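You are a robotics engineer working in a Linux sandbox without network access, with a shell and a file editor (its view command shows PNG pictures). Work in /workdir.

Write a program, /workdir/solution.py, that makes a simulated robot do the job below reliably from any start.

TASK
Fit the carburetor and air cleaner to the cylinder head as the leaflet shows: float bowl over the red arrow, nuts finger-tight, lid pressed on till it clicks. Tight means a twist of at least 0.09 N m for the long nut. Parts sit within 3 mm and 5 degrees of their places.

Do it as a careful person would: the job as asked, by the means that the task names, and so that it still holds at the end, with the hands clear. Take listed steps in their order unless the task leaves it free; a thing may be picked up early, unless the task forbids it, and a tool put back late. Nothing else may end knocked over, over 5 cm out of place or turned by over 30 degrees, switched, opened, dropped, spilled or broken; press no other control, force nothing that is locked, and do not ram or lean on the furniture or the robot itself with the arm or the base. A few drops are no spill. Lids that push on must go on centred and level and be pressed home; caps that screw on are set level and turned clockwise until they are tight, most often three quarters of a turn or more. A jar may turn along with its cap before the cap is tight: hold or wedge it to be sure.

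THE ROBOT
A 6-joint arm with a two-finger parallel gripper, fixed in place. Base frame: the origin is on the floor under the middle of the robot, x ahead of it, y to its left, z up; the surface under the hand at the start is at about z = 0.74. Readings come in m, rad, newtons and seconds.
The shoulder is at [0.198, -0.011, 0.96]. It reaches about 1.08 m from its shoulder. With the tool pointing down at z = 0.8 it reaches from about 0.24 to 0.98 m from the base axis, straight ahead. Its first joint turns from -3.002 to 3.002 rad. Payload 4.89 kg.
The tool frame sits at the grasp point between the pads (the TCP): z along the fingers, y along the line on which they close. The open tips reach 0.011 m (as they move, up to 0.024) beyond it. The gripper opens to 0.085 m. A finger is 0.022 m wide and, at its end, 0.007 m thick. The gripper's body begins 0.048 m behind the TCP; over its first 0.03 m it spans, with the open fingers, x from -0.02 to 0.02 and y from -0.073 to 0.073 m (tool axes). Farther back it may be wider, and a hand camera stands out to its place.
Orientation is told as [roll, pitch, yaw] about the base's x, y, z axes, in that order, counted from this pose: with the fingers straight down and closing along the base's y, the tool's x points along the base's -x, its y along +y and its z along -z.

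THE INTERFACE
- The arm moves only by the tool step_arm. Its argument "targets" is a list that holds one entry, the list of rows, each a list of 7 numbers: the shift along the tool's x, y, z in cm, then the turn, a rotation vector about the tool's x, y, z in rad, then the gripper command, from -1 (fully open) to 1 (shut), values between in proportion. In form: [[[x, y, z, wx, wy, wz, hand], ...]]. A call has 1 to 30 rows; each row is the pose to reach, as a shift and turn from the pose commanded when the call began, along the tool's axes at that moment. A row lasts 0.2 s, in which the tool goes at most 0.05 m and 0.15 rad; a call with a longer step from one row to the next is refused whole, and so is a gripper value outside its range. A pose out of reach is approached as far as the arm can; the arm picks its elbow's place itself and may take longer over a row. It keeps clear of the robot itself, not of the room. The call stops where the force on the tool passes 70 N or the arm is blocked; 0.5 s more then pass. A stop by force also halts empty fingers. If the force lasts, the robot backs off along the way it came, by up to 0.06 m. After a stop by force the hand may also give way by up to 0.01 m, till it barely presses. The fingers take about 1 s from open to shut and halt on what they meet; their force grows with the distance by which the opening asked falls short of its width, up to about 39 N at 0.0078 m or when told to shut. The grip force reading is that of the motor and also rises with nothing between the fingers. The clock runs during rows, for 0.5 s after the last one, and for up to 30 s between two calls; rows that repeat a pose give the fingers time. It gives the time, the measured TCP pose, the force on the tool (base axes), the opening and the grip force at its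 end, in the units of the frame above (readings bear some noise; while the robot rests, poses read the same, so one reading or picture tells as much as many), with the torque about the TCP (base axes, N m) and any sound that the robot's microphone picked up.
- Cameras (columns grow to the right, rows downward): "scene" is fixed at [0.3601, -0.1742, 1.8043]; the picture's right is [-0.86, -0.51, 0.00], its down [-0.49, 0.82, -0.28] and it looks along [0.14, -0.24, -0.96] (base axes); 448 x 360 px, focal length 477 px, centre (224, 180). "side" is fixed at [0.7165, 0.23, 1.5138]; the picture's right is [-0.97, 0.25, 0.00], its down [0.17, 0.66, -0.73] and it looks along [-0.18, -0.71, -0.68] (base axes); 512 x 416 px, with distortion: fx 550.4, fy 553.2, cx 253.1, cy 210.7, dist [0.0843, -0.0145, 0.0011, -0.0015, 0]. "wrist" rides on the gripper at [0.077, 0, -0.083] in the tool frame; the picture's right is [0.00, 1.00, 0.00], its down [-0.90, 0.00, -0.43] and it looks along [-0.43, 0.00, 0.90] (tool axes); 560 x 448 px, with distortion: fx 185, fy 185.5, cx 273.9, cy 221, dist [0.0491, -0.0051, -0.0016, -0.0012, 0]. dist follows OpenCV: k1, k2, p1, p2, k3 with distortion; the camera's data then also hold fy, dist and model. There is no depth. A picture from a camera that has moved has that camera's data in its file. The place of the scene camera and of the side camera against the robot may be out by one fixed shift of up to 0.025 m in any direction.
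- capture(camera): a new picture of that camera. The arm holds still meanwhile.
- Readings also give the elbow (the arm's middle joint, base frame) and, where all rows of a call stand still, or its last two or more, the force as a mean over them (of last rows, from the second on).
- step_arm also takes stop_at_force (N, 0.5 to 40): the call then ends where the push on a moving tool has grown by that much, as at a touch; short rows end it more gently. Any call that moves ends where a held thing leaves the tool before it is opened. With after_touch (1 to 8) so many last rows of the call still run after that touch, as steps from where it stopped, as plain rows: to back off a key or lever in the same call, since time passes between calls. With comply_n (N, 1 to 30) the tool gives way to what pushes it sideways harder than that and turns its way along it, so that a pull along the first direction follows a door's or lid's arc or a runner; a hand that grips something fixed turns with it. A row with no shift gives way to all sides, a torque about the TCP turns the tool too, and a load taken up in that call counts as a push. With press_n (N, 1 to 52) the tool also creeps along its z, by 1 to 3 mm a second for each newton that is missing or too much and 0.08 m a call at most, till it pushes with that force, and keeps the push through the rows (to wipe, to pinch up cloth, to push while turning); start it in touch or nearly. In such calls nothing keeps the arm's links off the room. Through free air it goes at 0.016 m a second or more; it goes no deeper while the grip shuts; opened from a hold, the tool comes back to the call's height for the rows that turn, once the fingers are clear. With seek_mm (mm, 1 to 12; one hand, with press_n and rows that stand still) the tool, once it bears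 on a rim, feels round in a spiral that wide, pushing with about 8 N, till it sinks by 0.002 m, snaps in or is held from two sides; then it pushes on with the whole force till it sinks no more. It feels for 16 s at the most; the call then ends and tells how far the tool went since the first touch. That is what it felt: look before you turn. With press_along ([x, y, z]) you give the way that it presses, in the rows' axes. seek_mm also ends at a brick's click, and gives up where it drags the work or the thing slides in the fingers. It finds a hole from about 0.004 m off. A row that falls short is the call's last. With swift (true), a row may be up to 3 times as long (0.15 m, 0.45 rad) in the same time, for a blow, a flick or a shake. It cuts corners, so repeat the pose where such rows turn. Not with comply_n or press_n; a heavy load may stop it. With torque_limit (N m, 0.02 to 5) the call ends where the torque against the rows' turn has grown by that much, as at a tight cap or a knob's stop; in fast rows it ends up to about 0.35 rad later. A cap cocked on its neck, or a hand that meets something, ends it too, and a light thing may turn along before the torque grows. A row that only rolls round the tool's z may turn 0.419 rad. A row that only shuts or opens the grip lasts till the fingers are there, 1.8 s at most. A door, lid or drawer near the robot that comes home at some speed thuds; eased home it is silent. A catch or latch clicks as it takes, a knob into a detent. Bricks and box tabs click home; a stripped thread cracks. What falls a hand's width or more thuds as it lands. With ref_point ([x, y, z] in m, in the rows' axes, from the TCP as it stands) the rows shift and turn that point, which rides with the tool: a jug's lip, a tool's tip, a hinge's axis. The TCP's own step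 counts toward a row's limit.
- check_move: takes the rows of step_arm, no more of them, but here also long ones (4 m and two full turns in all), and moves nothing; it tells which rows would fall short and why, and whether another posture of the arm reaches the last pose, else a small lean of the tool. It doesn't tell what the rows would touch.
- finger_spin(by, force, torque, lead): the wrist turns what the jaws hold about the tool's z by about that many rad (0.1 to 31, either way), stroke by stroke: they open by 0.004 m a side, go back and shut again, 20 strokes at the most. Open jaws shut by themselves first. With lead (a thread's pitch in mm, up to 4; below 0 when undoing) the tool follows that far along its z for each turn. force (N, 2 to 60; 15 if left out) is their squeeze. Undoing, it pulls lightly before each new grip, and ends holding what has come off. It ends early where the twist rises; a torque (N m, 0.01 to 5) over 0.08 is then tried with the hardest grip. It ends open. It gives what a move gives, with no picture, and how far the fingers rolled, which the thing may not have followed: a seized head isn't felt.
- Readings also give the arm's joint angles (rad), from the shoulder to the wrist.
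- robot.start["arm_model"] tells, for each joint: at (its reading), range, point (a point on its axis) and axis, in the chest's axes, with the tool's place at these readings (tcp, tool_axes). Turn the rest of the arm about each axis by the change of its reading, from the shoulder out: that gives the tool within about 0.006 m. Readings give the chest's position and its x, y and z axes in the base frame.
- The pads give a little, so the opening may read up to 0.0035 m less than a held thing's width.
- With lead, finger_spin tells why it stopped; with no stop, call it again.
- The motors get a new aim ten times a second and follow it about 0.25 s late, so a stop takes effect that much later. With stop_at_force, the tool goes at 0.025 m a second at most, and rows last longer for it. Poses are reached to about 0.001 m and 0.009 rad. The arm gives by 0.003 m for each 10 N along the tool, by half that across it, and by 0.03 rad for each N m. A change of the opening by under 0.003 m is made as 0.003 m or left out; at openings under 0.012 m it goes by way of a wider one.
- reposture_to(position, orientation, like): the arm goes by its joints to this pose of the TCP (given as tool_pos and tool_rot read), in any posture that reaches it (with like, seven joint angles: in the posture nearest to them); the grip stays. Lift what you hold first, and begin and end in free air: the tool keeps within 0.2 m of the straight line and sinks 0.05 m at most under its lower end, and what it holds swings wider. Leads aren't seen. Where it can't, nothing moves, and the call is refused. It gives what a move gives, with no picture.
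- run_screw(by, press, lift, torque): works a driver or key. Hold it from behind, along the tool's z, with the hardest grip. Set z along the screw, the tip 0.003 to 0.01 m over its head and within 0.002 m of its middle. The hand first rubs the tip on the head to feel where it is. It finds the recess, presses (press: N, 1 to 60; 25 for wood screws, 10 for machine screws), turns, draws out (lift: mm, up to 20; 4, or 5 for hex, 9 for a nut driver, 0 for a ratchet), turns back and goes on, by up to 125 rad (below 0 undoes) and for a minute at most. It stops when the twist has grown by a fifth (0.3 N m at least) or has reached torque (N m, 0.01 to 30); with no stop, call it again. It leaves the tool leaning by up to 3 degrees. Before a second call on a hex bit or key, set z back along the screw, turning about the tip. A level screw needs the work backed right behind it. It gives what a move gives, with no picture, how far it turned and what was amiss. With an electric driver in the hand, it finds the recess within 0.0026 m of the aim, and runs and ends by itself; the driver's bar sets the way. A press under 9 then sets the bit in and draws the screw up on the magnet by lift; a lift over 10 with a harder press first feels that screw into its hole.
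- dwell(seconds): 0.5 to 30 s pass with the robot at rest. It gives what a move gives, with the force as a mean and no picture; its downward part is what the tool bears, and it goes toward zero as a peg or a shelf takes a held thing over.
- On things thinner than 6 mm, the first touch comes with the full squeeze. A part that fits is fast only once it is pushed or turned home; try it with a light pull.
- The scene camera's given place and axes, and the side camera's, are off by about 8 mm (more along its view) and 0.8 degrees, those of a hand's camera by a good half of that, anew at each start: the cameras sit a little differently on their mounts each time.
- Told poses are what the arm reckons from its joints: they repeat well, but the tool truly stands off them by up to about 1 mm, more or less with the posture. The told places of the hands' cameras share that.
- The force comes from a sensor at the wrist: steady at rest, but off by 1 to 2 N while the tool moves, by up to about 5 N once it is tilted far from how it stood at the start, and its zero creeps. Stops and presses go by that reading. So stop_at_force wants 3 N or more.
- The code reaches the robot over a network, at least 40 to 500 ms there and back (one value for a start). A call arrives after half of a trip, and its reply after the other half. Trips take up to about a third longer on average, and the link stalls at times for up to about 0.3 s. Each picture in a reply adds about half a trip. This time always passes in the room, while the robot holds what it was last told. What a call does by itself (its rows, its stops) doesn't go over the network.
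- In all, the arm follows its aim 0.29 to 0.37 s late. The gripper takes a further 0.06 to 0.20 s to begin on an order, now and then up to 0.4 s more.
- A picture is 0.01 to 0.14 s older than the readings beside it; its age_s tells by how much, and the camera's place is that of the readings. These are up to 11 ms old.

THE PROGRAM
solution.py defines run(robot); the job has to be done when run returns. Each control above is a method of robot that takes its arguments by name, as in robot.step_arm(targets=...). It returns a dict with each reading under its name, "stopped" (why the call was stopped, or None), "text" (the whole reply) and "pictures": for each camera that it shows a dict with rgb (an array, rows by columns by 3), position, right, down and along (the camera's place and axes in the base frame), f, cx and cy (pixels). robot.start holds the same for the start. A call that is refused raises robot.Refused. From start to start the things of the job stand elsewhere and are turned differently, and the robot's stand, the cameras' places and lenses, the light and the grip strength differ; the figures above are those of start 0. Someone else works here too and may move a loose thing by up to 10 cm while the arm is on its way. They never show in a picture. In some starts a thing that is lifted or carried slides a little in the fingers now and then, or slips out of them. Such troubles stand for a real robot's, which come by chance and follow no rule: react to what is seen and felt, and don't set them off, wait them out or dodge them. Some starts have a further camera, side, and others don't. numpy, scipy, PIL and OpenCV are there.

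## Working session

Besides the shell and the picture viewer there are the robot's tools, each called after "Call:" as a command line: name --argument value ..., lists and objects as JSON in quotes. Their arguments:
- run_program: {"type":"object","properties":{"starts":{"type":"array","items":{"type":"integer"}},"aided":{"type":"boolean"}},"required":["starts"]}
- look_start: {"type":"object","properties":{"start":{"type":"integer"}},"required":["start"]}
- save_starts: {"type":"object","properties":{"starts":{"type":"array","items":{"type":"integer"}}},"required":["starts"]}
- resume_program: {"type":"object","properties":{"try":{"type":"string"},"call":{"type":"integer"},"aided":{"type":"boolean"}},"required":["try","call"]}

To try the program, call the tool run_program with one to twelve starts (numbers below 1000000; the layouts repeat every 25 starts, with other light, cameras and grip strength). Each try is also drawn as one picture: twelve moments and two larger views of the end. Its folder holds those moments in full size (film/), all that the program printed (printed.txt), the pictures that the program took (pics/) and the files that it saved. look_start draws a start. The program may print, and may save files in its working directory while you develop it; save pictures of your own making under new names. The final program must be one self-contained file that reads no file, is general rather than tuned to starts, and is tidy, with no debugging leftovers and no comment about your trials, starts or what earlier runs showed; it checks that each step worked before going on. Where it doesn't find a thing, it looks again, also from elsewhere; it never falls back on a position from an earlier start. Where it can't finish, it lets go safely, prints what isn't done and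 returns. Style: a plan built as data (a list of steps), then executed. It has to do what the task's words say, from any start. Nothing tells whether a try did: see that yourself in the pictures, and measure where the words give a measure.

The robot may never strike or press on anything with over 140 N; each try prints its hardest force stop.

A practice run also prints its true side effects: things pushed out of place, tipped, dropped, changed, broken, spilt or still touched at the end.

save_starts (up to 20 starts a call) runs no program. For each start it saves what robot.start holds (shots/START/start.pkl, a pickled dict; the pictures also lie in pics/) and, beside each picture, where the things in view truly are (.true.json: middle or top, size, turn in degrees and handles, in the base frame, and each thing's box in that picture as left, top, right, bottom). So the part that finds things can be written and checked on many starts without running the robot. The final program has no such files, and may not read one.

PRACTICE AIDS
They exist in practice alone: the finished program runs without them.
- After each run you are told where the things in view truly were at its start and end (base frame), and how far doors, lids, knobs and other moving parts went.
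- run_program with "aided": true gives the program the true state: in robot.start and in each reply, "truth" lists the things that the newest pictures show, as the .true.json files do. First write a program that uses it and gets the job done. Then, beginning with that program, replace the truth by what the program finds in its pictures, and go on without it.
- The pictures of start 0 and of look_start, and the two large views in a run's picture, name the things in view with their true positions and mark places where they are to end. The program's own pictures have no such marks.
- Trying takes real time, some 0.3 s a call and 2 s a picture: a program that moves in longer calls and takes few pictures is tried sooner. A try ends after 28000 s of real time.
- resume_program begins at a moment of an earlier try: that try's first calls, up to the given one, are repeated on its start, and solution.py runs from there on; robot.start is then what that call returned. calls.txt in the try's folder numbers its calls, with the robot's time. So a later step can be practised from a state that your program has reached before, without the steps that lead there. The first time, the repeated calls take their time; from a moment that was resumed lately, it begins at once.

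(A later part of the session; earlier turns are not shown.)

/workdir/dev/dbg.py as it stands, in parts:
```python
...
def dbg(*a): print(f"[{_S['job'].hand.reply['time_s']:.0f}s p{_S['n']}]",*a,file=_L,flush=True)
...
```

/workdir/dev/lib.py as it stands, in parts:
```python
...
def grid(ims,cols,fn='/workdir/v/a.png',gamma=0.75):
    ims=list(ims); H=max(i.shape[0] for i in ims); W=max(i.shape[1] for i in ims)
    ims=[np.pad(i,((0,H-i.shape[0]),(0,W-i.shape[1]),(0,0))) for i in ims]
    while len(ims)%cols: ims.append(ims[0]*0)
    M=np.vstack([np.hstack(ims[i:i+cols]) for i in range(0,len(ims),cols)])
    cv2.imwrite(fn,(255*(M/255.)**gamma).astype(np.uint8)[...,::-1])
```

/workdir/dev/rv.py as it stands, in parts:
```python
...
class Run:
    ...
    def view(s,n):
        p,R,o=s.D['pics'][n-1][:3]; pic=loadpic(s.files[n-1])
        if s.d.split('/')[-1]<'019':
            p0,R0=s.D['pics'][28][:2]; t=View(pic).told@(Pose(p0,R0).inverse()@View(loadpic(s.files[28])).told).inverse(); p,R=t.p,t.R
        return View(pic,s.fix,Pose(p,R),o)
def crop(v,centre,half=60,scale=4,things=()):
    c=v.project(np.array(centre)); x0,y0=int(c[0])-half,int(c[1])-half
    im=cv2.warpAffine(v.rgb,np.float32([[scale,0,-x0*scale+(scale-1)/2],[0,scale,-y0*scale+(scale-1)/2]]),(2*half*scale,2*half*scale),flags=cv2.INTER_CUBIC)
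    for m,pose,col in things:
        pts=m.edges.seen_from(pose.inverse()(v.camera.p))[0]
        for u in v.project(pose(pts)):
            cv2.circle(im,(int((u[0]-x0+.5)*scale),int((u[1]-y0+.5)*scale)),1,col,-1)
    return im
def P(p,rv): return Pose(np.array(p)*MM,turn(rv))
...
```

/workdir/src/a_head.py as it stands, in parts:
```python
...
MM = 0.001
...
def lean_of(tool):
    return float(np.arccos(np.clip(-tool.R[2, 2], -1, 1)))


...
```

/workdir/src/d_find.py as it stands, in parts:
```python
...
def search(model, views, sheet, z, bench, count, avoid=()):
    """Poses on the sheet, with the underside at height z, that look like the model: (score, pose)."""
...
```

Call:
run_program --starts '[0,2,4]' --aided true

```text
start 0: the program ran to its end; ended at 224 s after 96 calls; force stops 0; side effects: none; picture: runs/030_start0/film.png
truly, at the start (base frame, m): port gasket middle [0.648, -0.263, 0.755], turned -125.0 degrees; insulator block middle [0.844, -0.29, 0.747], turned -170.0 degrees; carburetor gasket middle [0.702, -0.299, 0.755], turned -125.0 degrees; carburetor middle [0.54, -0.23, 0.766], turned -161.0 degrees; spacer plate middle [0.755, -0.336, 0.756], turned -125.0 degrees; air cleaner base middle [0.354, -0.468, 0.746], turned -21.0 degrees; pleated filter middle [0.525, -0.573, 0.754], turned -55.0 degrees; foam pad middle [0.211, -0.57, 0.744], turned 56.0 degrees; long nut middle [0.599, -0.481, 0.747], turned -63.0 degrees; long nut middle [0.311, -0.68, 0.747], turned 88.0 degrees; air cleaner lid middle [0.358, -0.793, 0.761], turned 115.0 degrees
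truly, at the end (base frame, m): port gasket middle [0.648, -0.263, 0.755], turned -125.0 degrees; insulator block middle [0.825, -0.302, 0.747], turned -145.0 degrees; carburetor gasket middle [0.702, -0.299, 0.755], turned -125.0 degrees; carburetor middle [0.509, -0.268, 0.766], turned -156.0 degrees; spacer plate middle [0.755, -0.336, 0.756], turned -125.0 degrees; air cleaner base middle [0.354, -0.468, 0.746], turned -21.0 degrees; pleated filter middle [0.525, -0.573, 0.754], turned -55.0 degrees; foam pad middle [0.211, -0.57, 0.744], turned 56.0 degrees; long nut middle [0.599, -0.481, 0.747], turned -63.0 degrees; long nut middle [0.311, -0.68, 0.747], turned 88.0 degrees; air cleaner lid middle [0.358, -0.793, 0.761], turned 115.0 degrees; gasket stand middle [0.702, -0.299, 0.747], turned -125.0 degrees
Stopped: the arm met something.  Not done: port gasket, insulator block, carburetor gasket, carburetor, spacer plate, air cleaner base, long nut, long nut, pleated filter, foam pad, air cleaner lid.

start 2: the program ran to its end; ended at 545 s after 268 calls; force stops 0; side effects: none; picture: runs/030_start2/film.png
truly, at the start (base frame, m): port gasket middle [0.521, 0.274, 0.755], turned -56.0 degrees; insulator block middle [0.717, 0.516, 0.747], turned 90.0 degrees; carburetor gasket middle [0.575, 0.31, 0.755], turned -56.0 degrees; carburetor middle [0.725, 0.198, 0.766], turned 2.0 degrees; spacer plate middle [0.628, 0.347, 0.756], turned -56.0 degrees; air cleaner base middle [0.496, -0.013, 0.746], turned 93.0 degrees; pleated filter middle [0.733, 0.068, 0.754], turned -136.0 degrees; foam pad middle [0.438, -0.213, 0.744], turned 27.0 degrees; long nut middle [0.752, -0.185, 0.747], turned 27.0 degrees; long nut middle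 [0.613, -0.297, 0.747], turned 111.0 degrees; air cleaner lid middle [0.817, -0.296, 0.761], turned 163.0 degrees
truly, at the end (base frame, m): port gasket middle [0.712, 0.385, 0.741], turned -60.0 degrees; insulator block middle [0.729, 0.518, 0.747], turned -143.0 degrees; carburetor gasket middle [0.575, 0.31, 0.755], turned -56.0 degrees; carburetor middle [0.709, 0.214, 0.779], turned 4.0 degrees; spacer plate middle [0.628, 0.347, 0.756], turned -56.0 degrees; air cleaner base middle [0.472, -0.002, 0.746], turned 152.0 degrees; pleated filter middle [0.733, 0.068, 0.754], turned -136.0 degrees; foam pad middle [0.438, -0.213, 0.744], turned 27.0 degrees; long nut middle [0.752, -0.185, 0.747], turned 27.0 degrees; long nut middle [0.627, -0.275, 0.749], turned 76.0 degrees; air cleaner lid middle [0.817, -0.296, 0.761], turned 163.0 degrees; gasket stand middle [0.574, 0.31, 0.747], turned -56.0 degrees; hub cap middle [0.69, 0.645, 0.754], turned -90.0 degrees; hank of rope middle [0.99, 0.57, 0.784], turned -84.0 degrees; axle nut middle [0.595, 0.675, 0.746], turned -78.0 degrees; carburetor leaflet middle [0.955, 0.027, 0.873], turned -87.0 degrees

start 4: the program ran to its end; ended at 623 s after 313 calls; force stops 0; side effects: none; picture: runs/030_start4/film.png
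truly, at the start (base frame, m): port gasket middle [0.57, 0.306, 0.755], turned -109.0 degrees; insulator block middle [0.705, 0.428, 0.747], turned 104.0 degrees; carburetor gasket middle [0.632, 0.285, 0.755], turned -109.0 degrees; carburetor middle [0.847, 0.477, 0.766], turned 62.0 degrees; spacer plate middle [0.693, 0.264, 0.756], turned -109.0 degrees; air cleaner base middle [0.529, 0.048, 0.746], turned -157.0 degrees; pleated filter middle [0.871, -0.347, 0.754], turned 22.0 degrees; foam pad middle [0.573, -0.27, 0.744], turned -157.0 degrees; long nut middle [0.791, 0.1, 0.747], turned 102.0 degrees; long nut middle [0.735, -0.05, 0.747], turned 58.0 degrees; air cleaner lid middle [0.792, -0.165, 0.761], turned -96.0 degrees
truly, at the end (base frame, m):
```

```bash
cd /workdir && for s in 0 2 4; do echo == $s; grep -h "DROP\|PIC\|EXC\|reply\|TROUBLE" runs/030_start$s/dbg.txt | awk '/PIC/{if(++n%3!=1)next}1' | cut -c1-150; done
```

```text
== 0
[118s p17] DROP insulator block side tilt 66.00723523392104
[137s p18] PIC insulator block TRUE (825.0 -302.0 747.0) yaw -145 tilt 0
[213s p27] DROP carburetor side tilt 66.00488341117962
[222s p27] EXC Trouble('the arm fell short of a pose')
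[224s p27]     reply: stopped in row 4: the arm was blocked (arm n   (574.4 -223.5 818.5) [4.7, 0.5, -1.5] 0.0851
== 2
[111s p17] DROP insulator block end tilt 68.50861468700646
[126s p18] PIC insulator block TRUE (729.0 518.0 747.0) yaw -143 tilt 0
[190s p27] DROP carburetor end tilt 68.7569557229951
[210s p28] PIC carburetor TRUE (709.0 214.0 779.0) yaw 4 tilt 59
[281s p37] DROP air cleaner base end tilt 68.91228176840832
[297s p38] PIC air cleaner base TRUE (472.0 -2.0 746.0) yaw 152 tilt 0
[332s p43] EXC AttributeError("'NoneType' object has no attribute 'p'")
[341s p44] EXC AttributeError("'NoneType' object has no attribute 'p'")
[412s p51] DROP long nut end tilt 45.89181815144012
[428s p52] PIC long nut TRUE (627.0 -275.0 749.0) yaw 76 tilt 0
[497s p61] DROP port gasket end tilt 0.35245188609534067
[512s p62] PIC port gasket TRUE (712.0 385.0 741.0) yaw -60 tilt 0
== 4
[108s p17] DROP insulator block over tilt 110.95678171616274
[123s p18] PIC insulator block TRUE (730.0 404.0 747.0) yaw 47 tilt 180
[192s p27] DROP carburetor over tilt 110.09004200723356
[198s p27]     reply: stopped in row 1: the arm was blocked (arm n   (802.1 501.0 818.3) [-0.6, 0.1, -0.6] 0.0851
[198s p27] EXC Trouble('the arm met something')
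[236s p32] DROP air cleaner base over tilt 73.38113356881205
[251s p33] PIC air cleaner base TRUE (527.0 18.0 746.0) yaw 87 tilt 0
[321s p42] DROP pleated filter over tilt 110.8101435453407
[337s p43] PIC pleated filter 
[412s p52] DROP air cleaner lid over tilt 110.77866840475342
[429s p53] PIC air cleaner lid 
[525s p64] DROP long nut over tilt 87.97642131748638
[544s p65] PIC long nut 
[615s p74] EXC Trouble('the arm fell short of a pose')
```

```bash
cd /workdir && sed -n '/32[0-9]s/,$p' runs/030_start4/dbg.txt | cut -c1-200 | head -30; python3 - <<'E'
exec(open('/workdir/dev/rv.py').read())
ims=[]
def add(d,ns,c,half=80):
    r=Run('/workdir/runs/'+d)
    for n in ns: ims.append(crop(r.view(n),np.array(c)*MM,half,160/half))
add('030_start2',(28,29,31,32),(709,214,779),64)
add('030_start4',(18,19,21,22),(730,404,747),64)
add('030_start4',(43,46),(871,-347,754),160)
add('030_start4',(53,56),(792,-165,761),160)
add('030_start2',(52,55,56),(627,-275,749),32)
add('030_start4',(28,),(847,477,766),160)
grid(ims,4)
E
```

```text
[321s p42] DROP pleated filter over tilt 110.8101435453407
[323s p42]    grip 0.0564 -> 0.0568 0.1 [-0.3, -0.2, 0.1]
[323s p42]   let go (502.7 216.8 75.9) rv(1.908 1.098 -1.316) base None
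[326s p42]    grip 0.085 -> 0.0848 0.1 [-0.5, -0.2, 0.1]
[337s p43] PIC pleated filter 
[344s p44] PIC pleated filter 
[351s p45] PIC pleated filter 
[379s p48] spot air cleaner lid 1 (791.5 -164.6 739.6) rv(-0.001 -0.001 1.466) 0.94 
[389s p49]    there (791.6 -164.4 739.6) rv(-0.001 -0.001 1.466) 0.69 
[396s p50]    there (791.7 -164.6 739.6) rv(-0.001 -0.001 1.468) 0.72 
[399s p50]    grip 0.056 -> 0.0601 20.2 [-0.5, -1.6, 2.4]
[401s p52]    hold (-0.1 -0.1) 0.001 share 0.78 0.78 n=62 
[412s p52] DROP air cleaner lid over tilt 110.77866840475342
[415s p52]    grip 0.071 -> 0.0713 0.1 [-0.1, 0.4, -0.3]
[415s p52]   let go (315.1 147.3 88.0) rv(1.473 -1.467 1.014) base None
[417s p52]    grip 0.085 -> 0.0851 0.1 [0.1, 0.0, -0.2]
[429s p53] PIC air cleaner lid 
[436s p54] PIC air cleaner lid 
[442s p55] PIC air cleaner lid 
[492s p60]    flipped 0.57 flange to -121
[492s p60] spot long nut 3 (734.1 -49.1 739.9) rv(0.000 -0.000 -2.114) 0.75 
[492s p60]   choose (True, 0.79, 0.0138, 'lean', 0.39)
[502s p61]    there (734.6 -49.5 739.9) rv(0.000 -0.000 -2.118) 0.66 
[509s p62]    there (734.3 -49.4 739.9) rv(0.000 -0.000 -2.107) 0.51 
[512s p62]    grip 0.0058 -> 0.0139 26.1 [0.0, -0.2, -0.4]
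[514s p64]    hold (0.0 0.1) 0.006 share 0.93 0.93 n=103 
[514s p64]   free place (719.9 -64.6 740.0) rv(-0.000 -0.000 -2.123)
[525s p64] DROP long nut over tilt 87.97642131748638
[527s p64]    grip 0.0248 -> 0.0251 0.0 [0.6, 1.0, -0.4]
[527s p64]   let go (215.1 54.7 50.8) rv(-0.087 -0.022 0.524) base NoneTraceback (most recent call last):
  File "<stdin>", line 6, in <module>
  File "<stdin>", line 5, in add
  File "<string>", line 16, in crop
cv2.error: OpenCV(4.12.0) :-1: error: (-5:Bad argument) in function 'warpAffine'
> Overload resolution failed:
>  - Can't parse 'dsize'. Sequence item with index 0 has a wrong type
>  - Can't parse 'dsize'. Sequence item with index 0 has a wrong type
```

View /workdir/v/a.png

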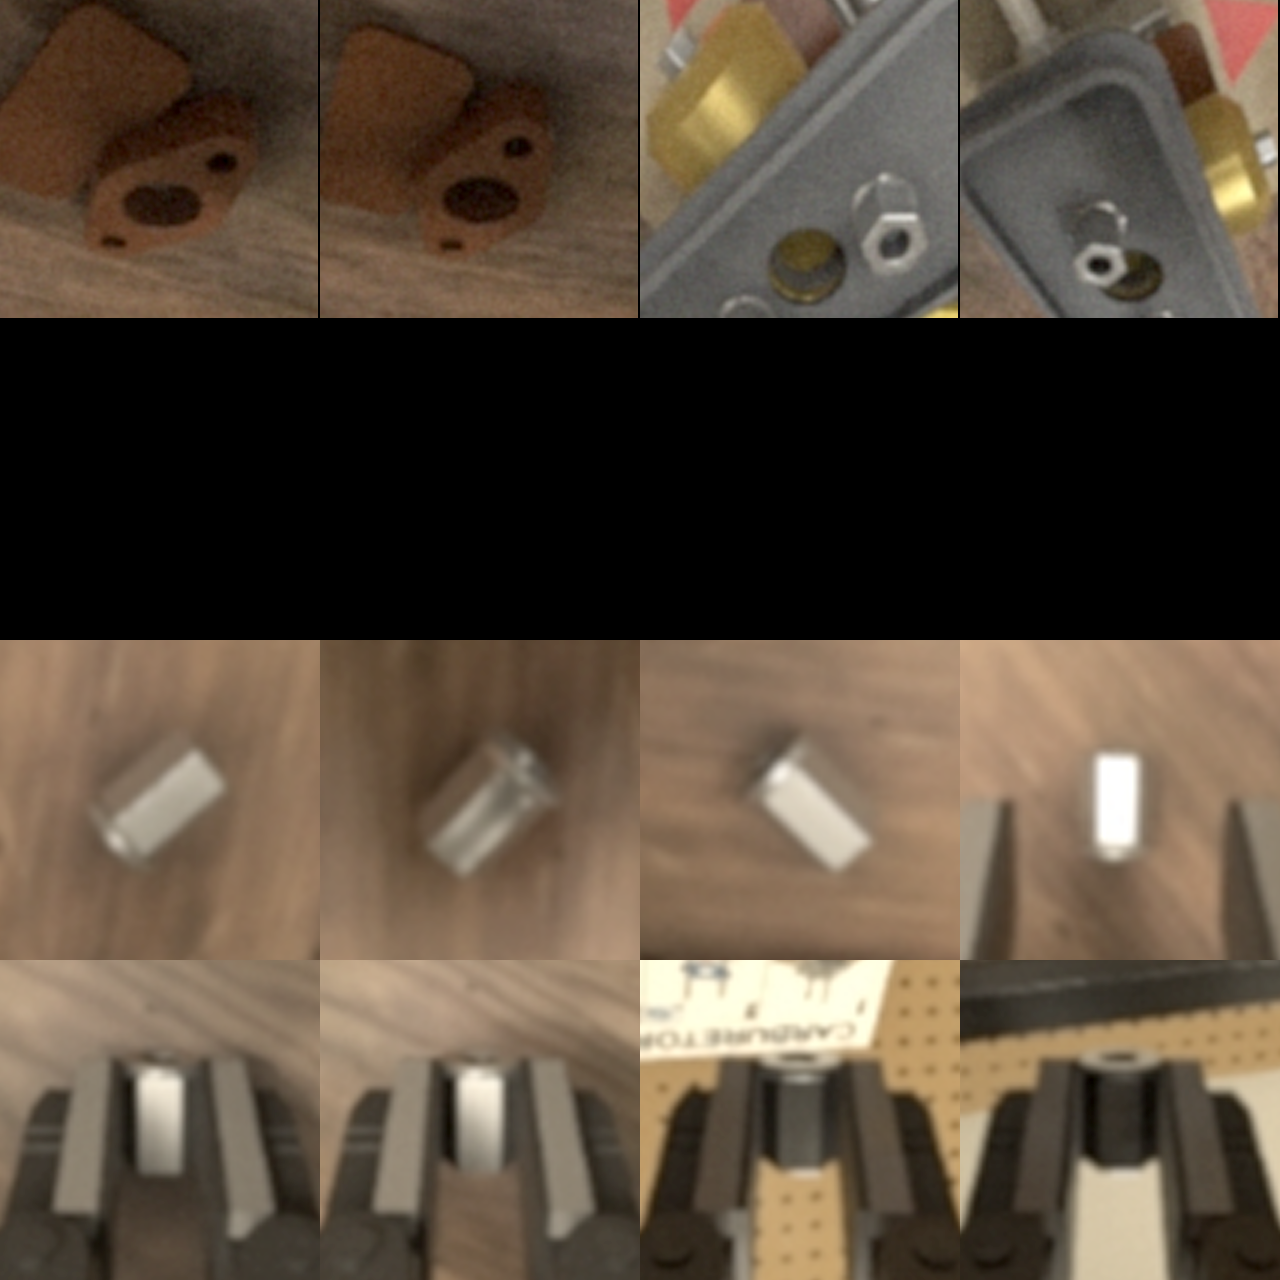

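```bash
cd /workdir && sed -i 's/(2\*half\*scale,2\*half\*scale)/(int(2*half*scale),)*2/' dev/rv.py && python3 - <<'E'
exec(open('/workdir/dev/rv.py').read())
ims=[]
def add(d,ns,c,half=80):
    r=Run('/workdir/runs/'+d)
    for n in ns: ims.append(crop(r.view(n),np.array(c)*MM,half,160/half))
add('030_start2',(28,29,31,32),(709,214,779),64)
add('030_start4',(18,19,21,22),(730,404,747),64)
add('030_start4',(43,46),(871,-347,754),160)
add('030_start4',(53,56),(792,-165,761),160)
add('030_start2',(52,55,56),(627,-275,749),32)
add('030_start4',(28,),(847,477,766),160)
grid(ims,4)
E
```

```text
(no output)
```

View /workdir/v/a.png

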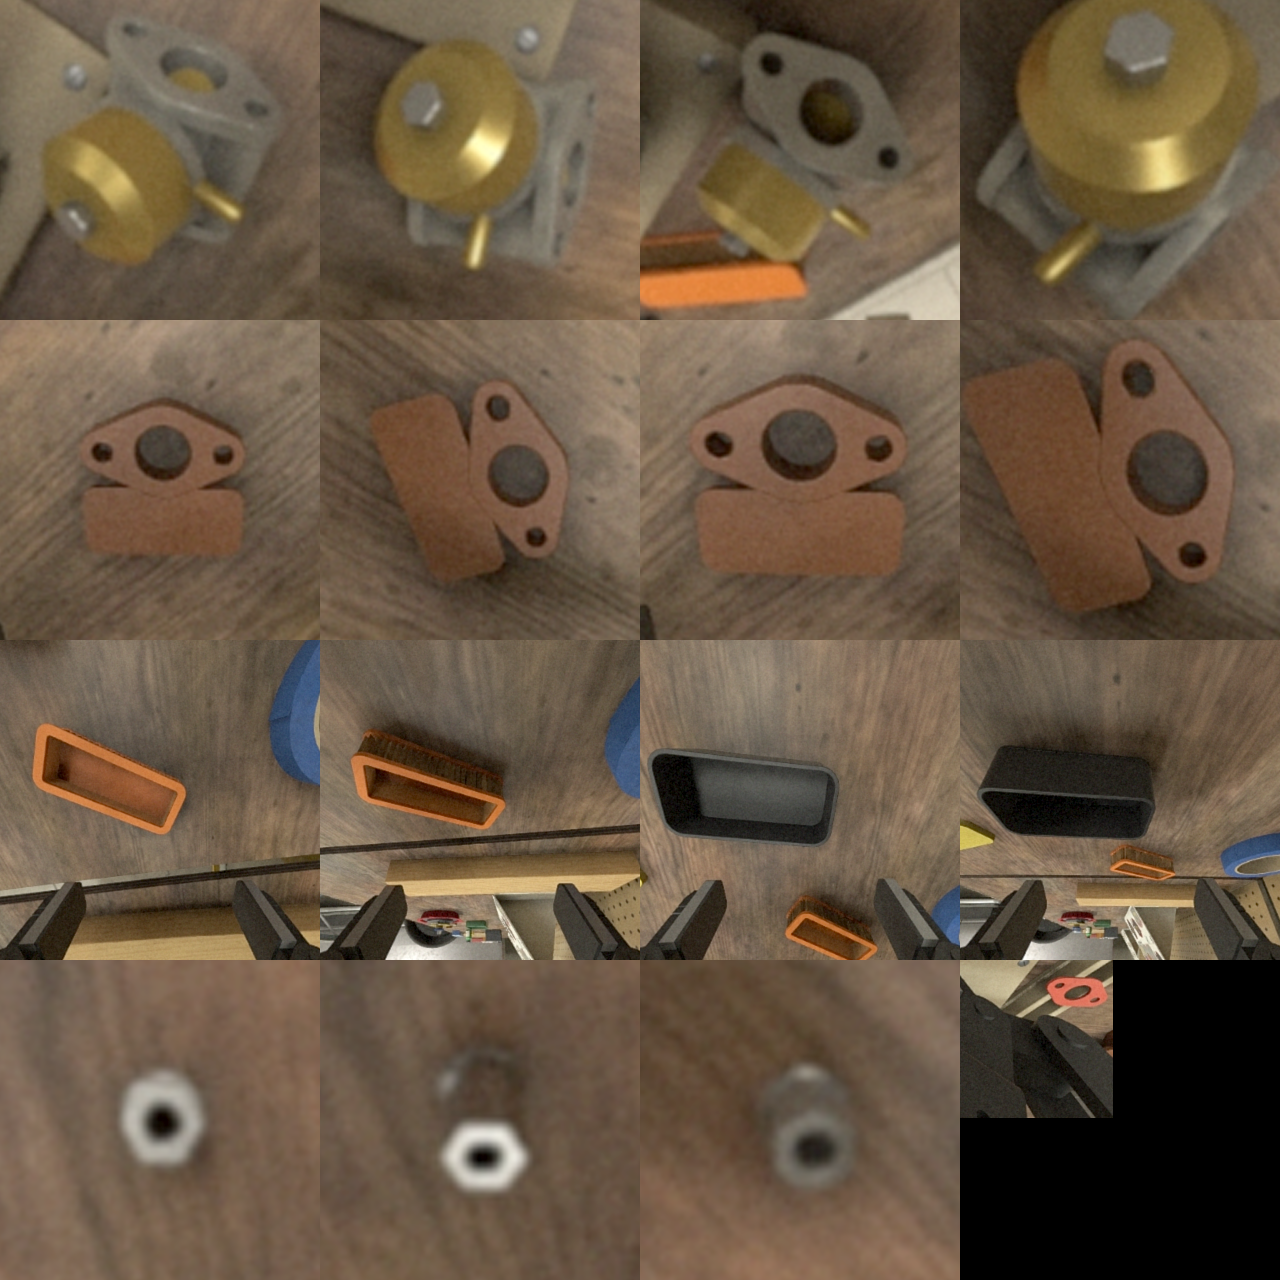

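```bash
cd /workdir && python3 - <<'E'
exec(open('/workdir/dev/rv.py').read())
ims=[]
r=Run('/workdir/runs/029_start7')
T=P((502,-889,747),(0,0,0))
for n in (77,78,79,247): v=r.view(n); ims.append(crop(v,T.p,32,5)); print(n,np.linalg.norm(v.camera.p-T.p),lean_of(v.tool))
r=Run('/workdir/runs/029_start5')
for n,c in ((44,(677,69,766)),(45,(677,69,766)),(46,(677,69,766))): pass
import re
for d in ('029_start5','028_start0','028_start1'):
    r=Run('/workdir/runs/'+d); L=open(r.d+'/dbg.txt').read()
    n=int(re.search(r'p(\d+)\]   SEATED carburetor \(',L).group(1))
    for k in (n-1,n): ims.append(crop(r.view(k),r.head(MM*np.array([0,-8,107])),64,2.5))
r=Run('/workdir/runs/030_start2')
ims.append(crop(r.view(30),np.array((709,214,779))*MM,64,2.5))
r=Run('/workdir/runs/030_start0'); ims.append(crop(r.view(23),np.array((540,-230,766))*MM,64,2.5))
grid(ims,4)
E
```

```text
77 0.13771488245495825 0.6054569900536508
78 0.1399607107908861 0.5973064245978738
79 0.13894085139898668 0.6043820333845061
247 0.1385811667313658 0.6035408579149127
```

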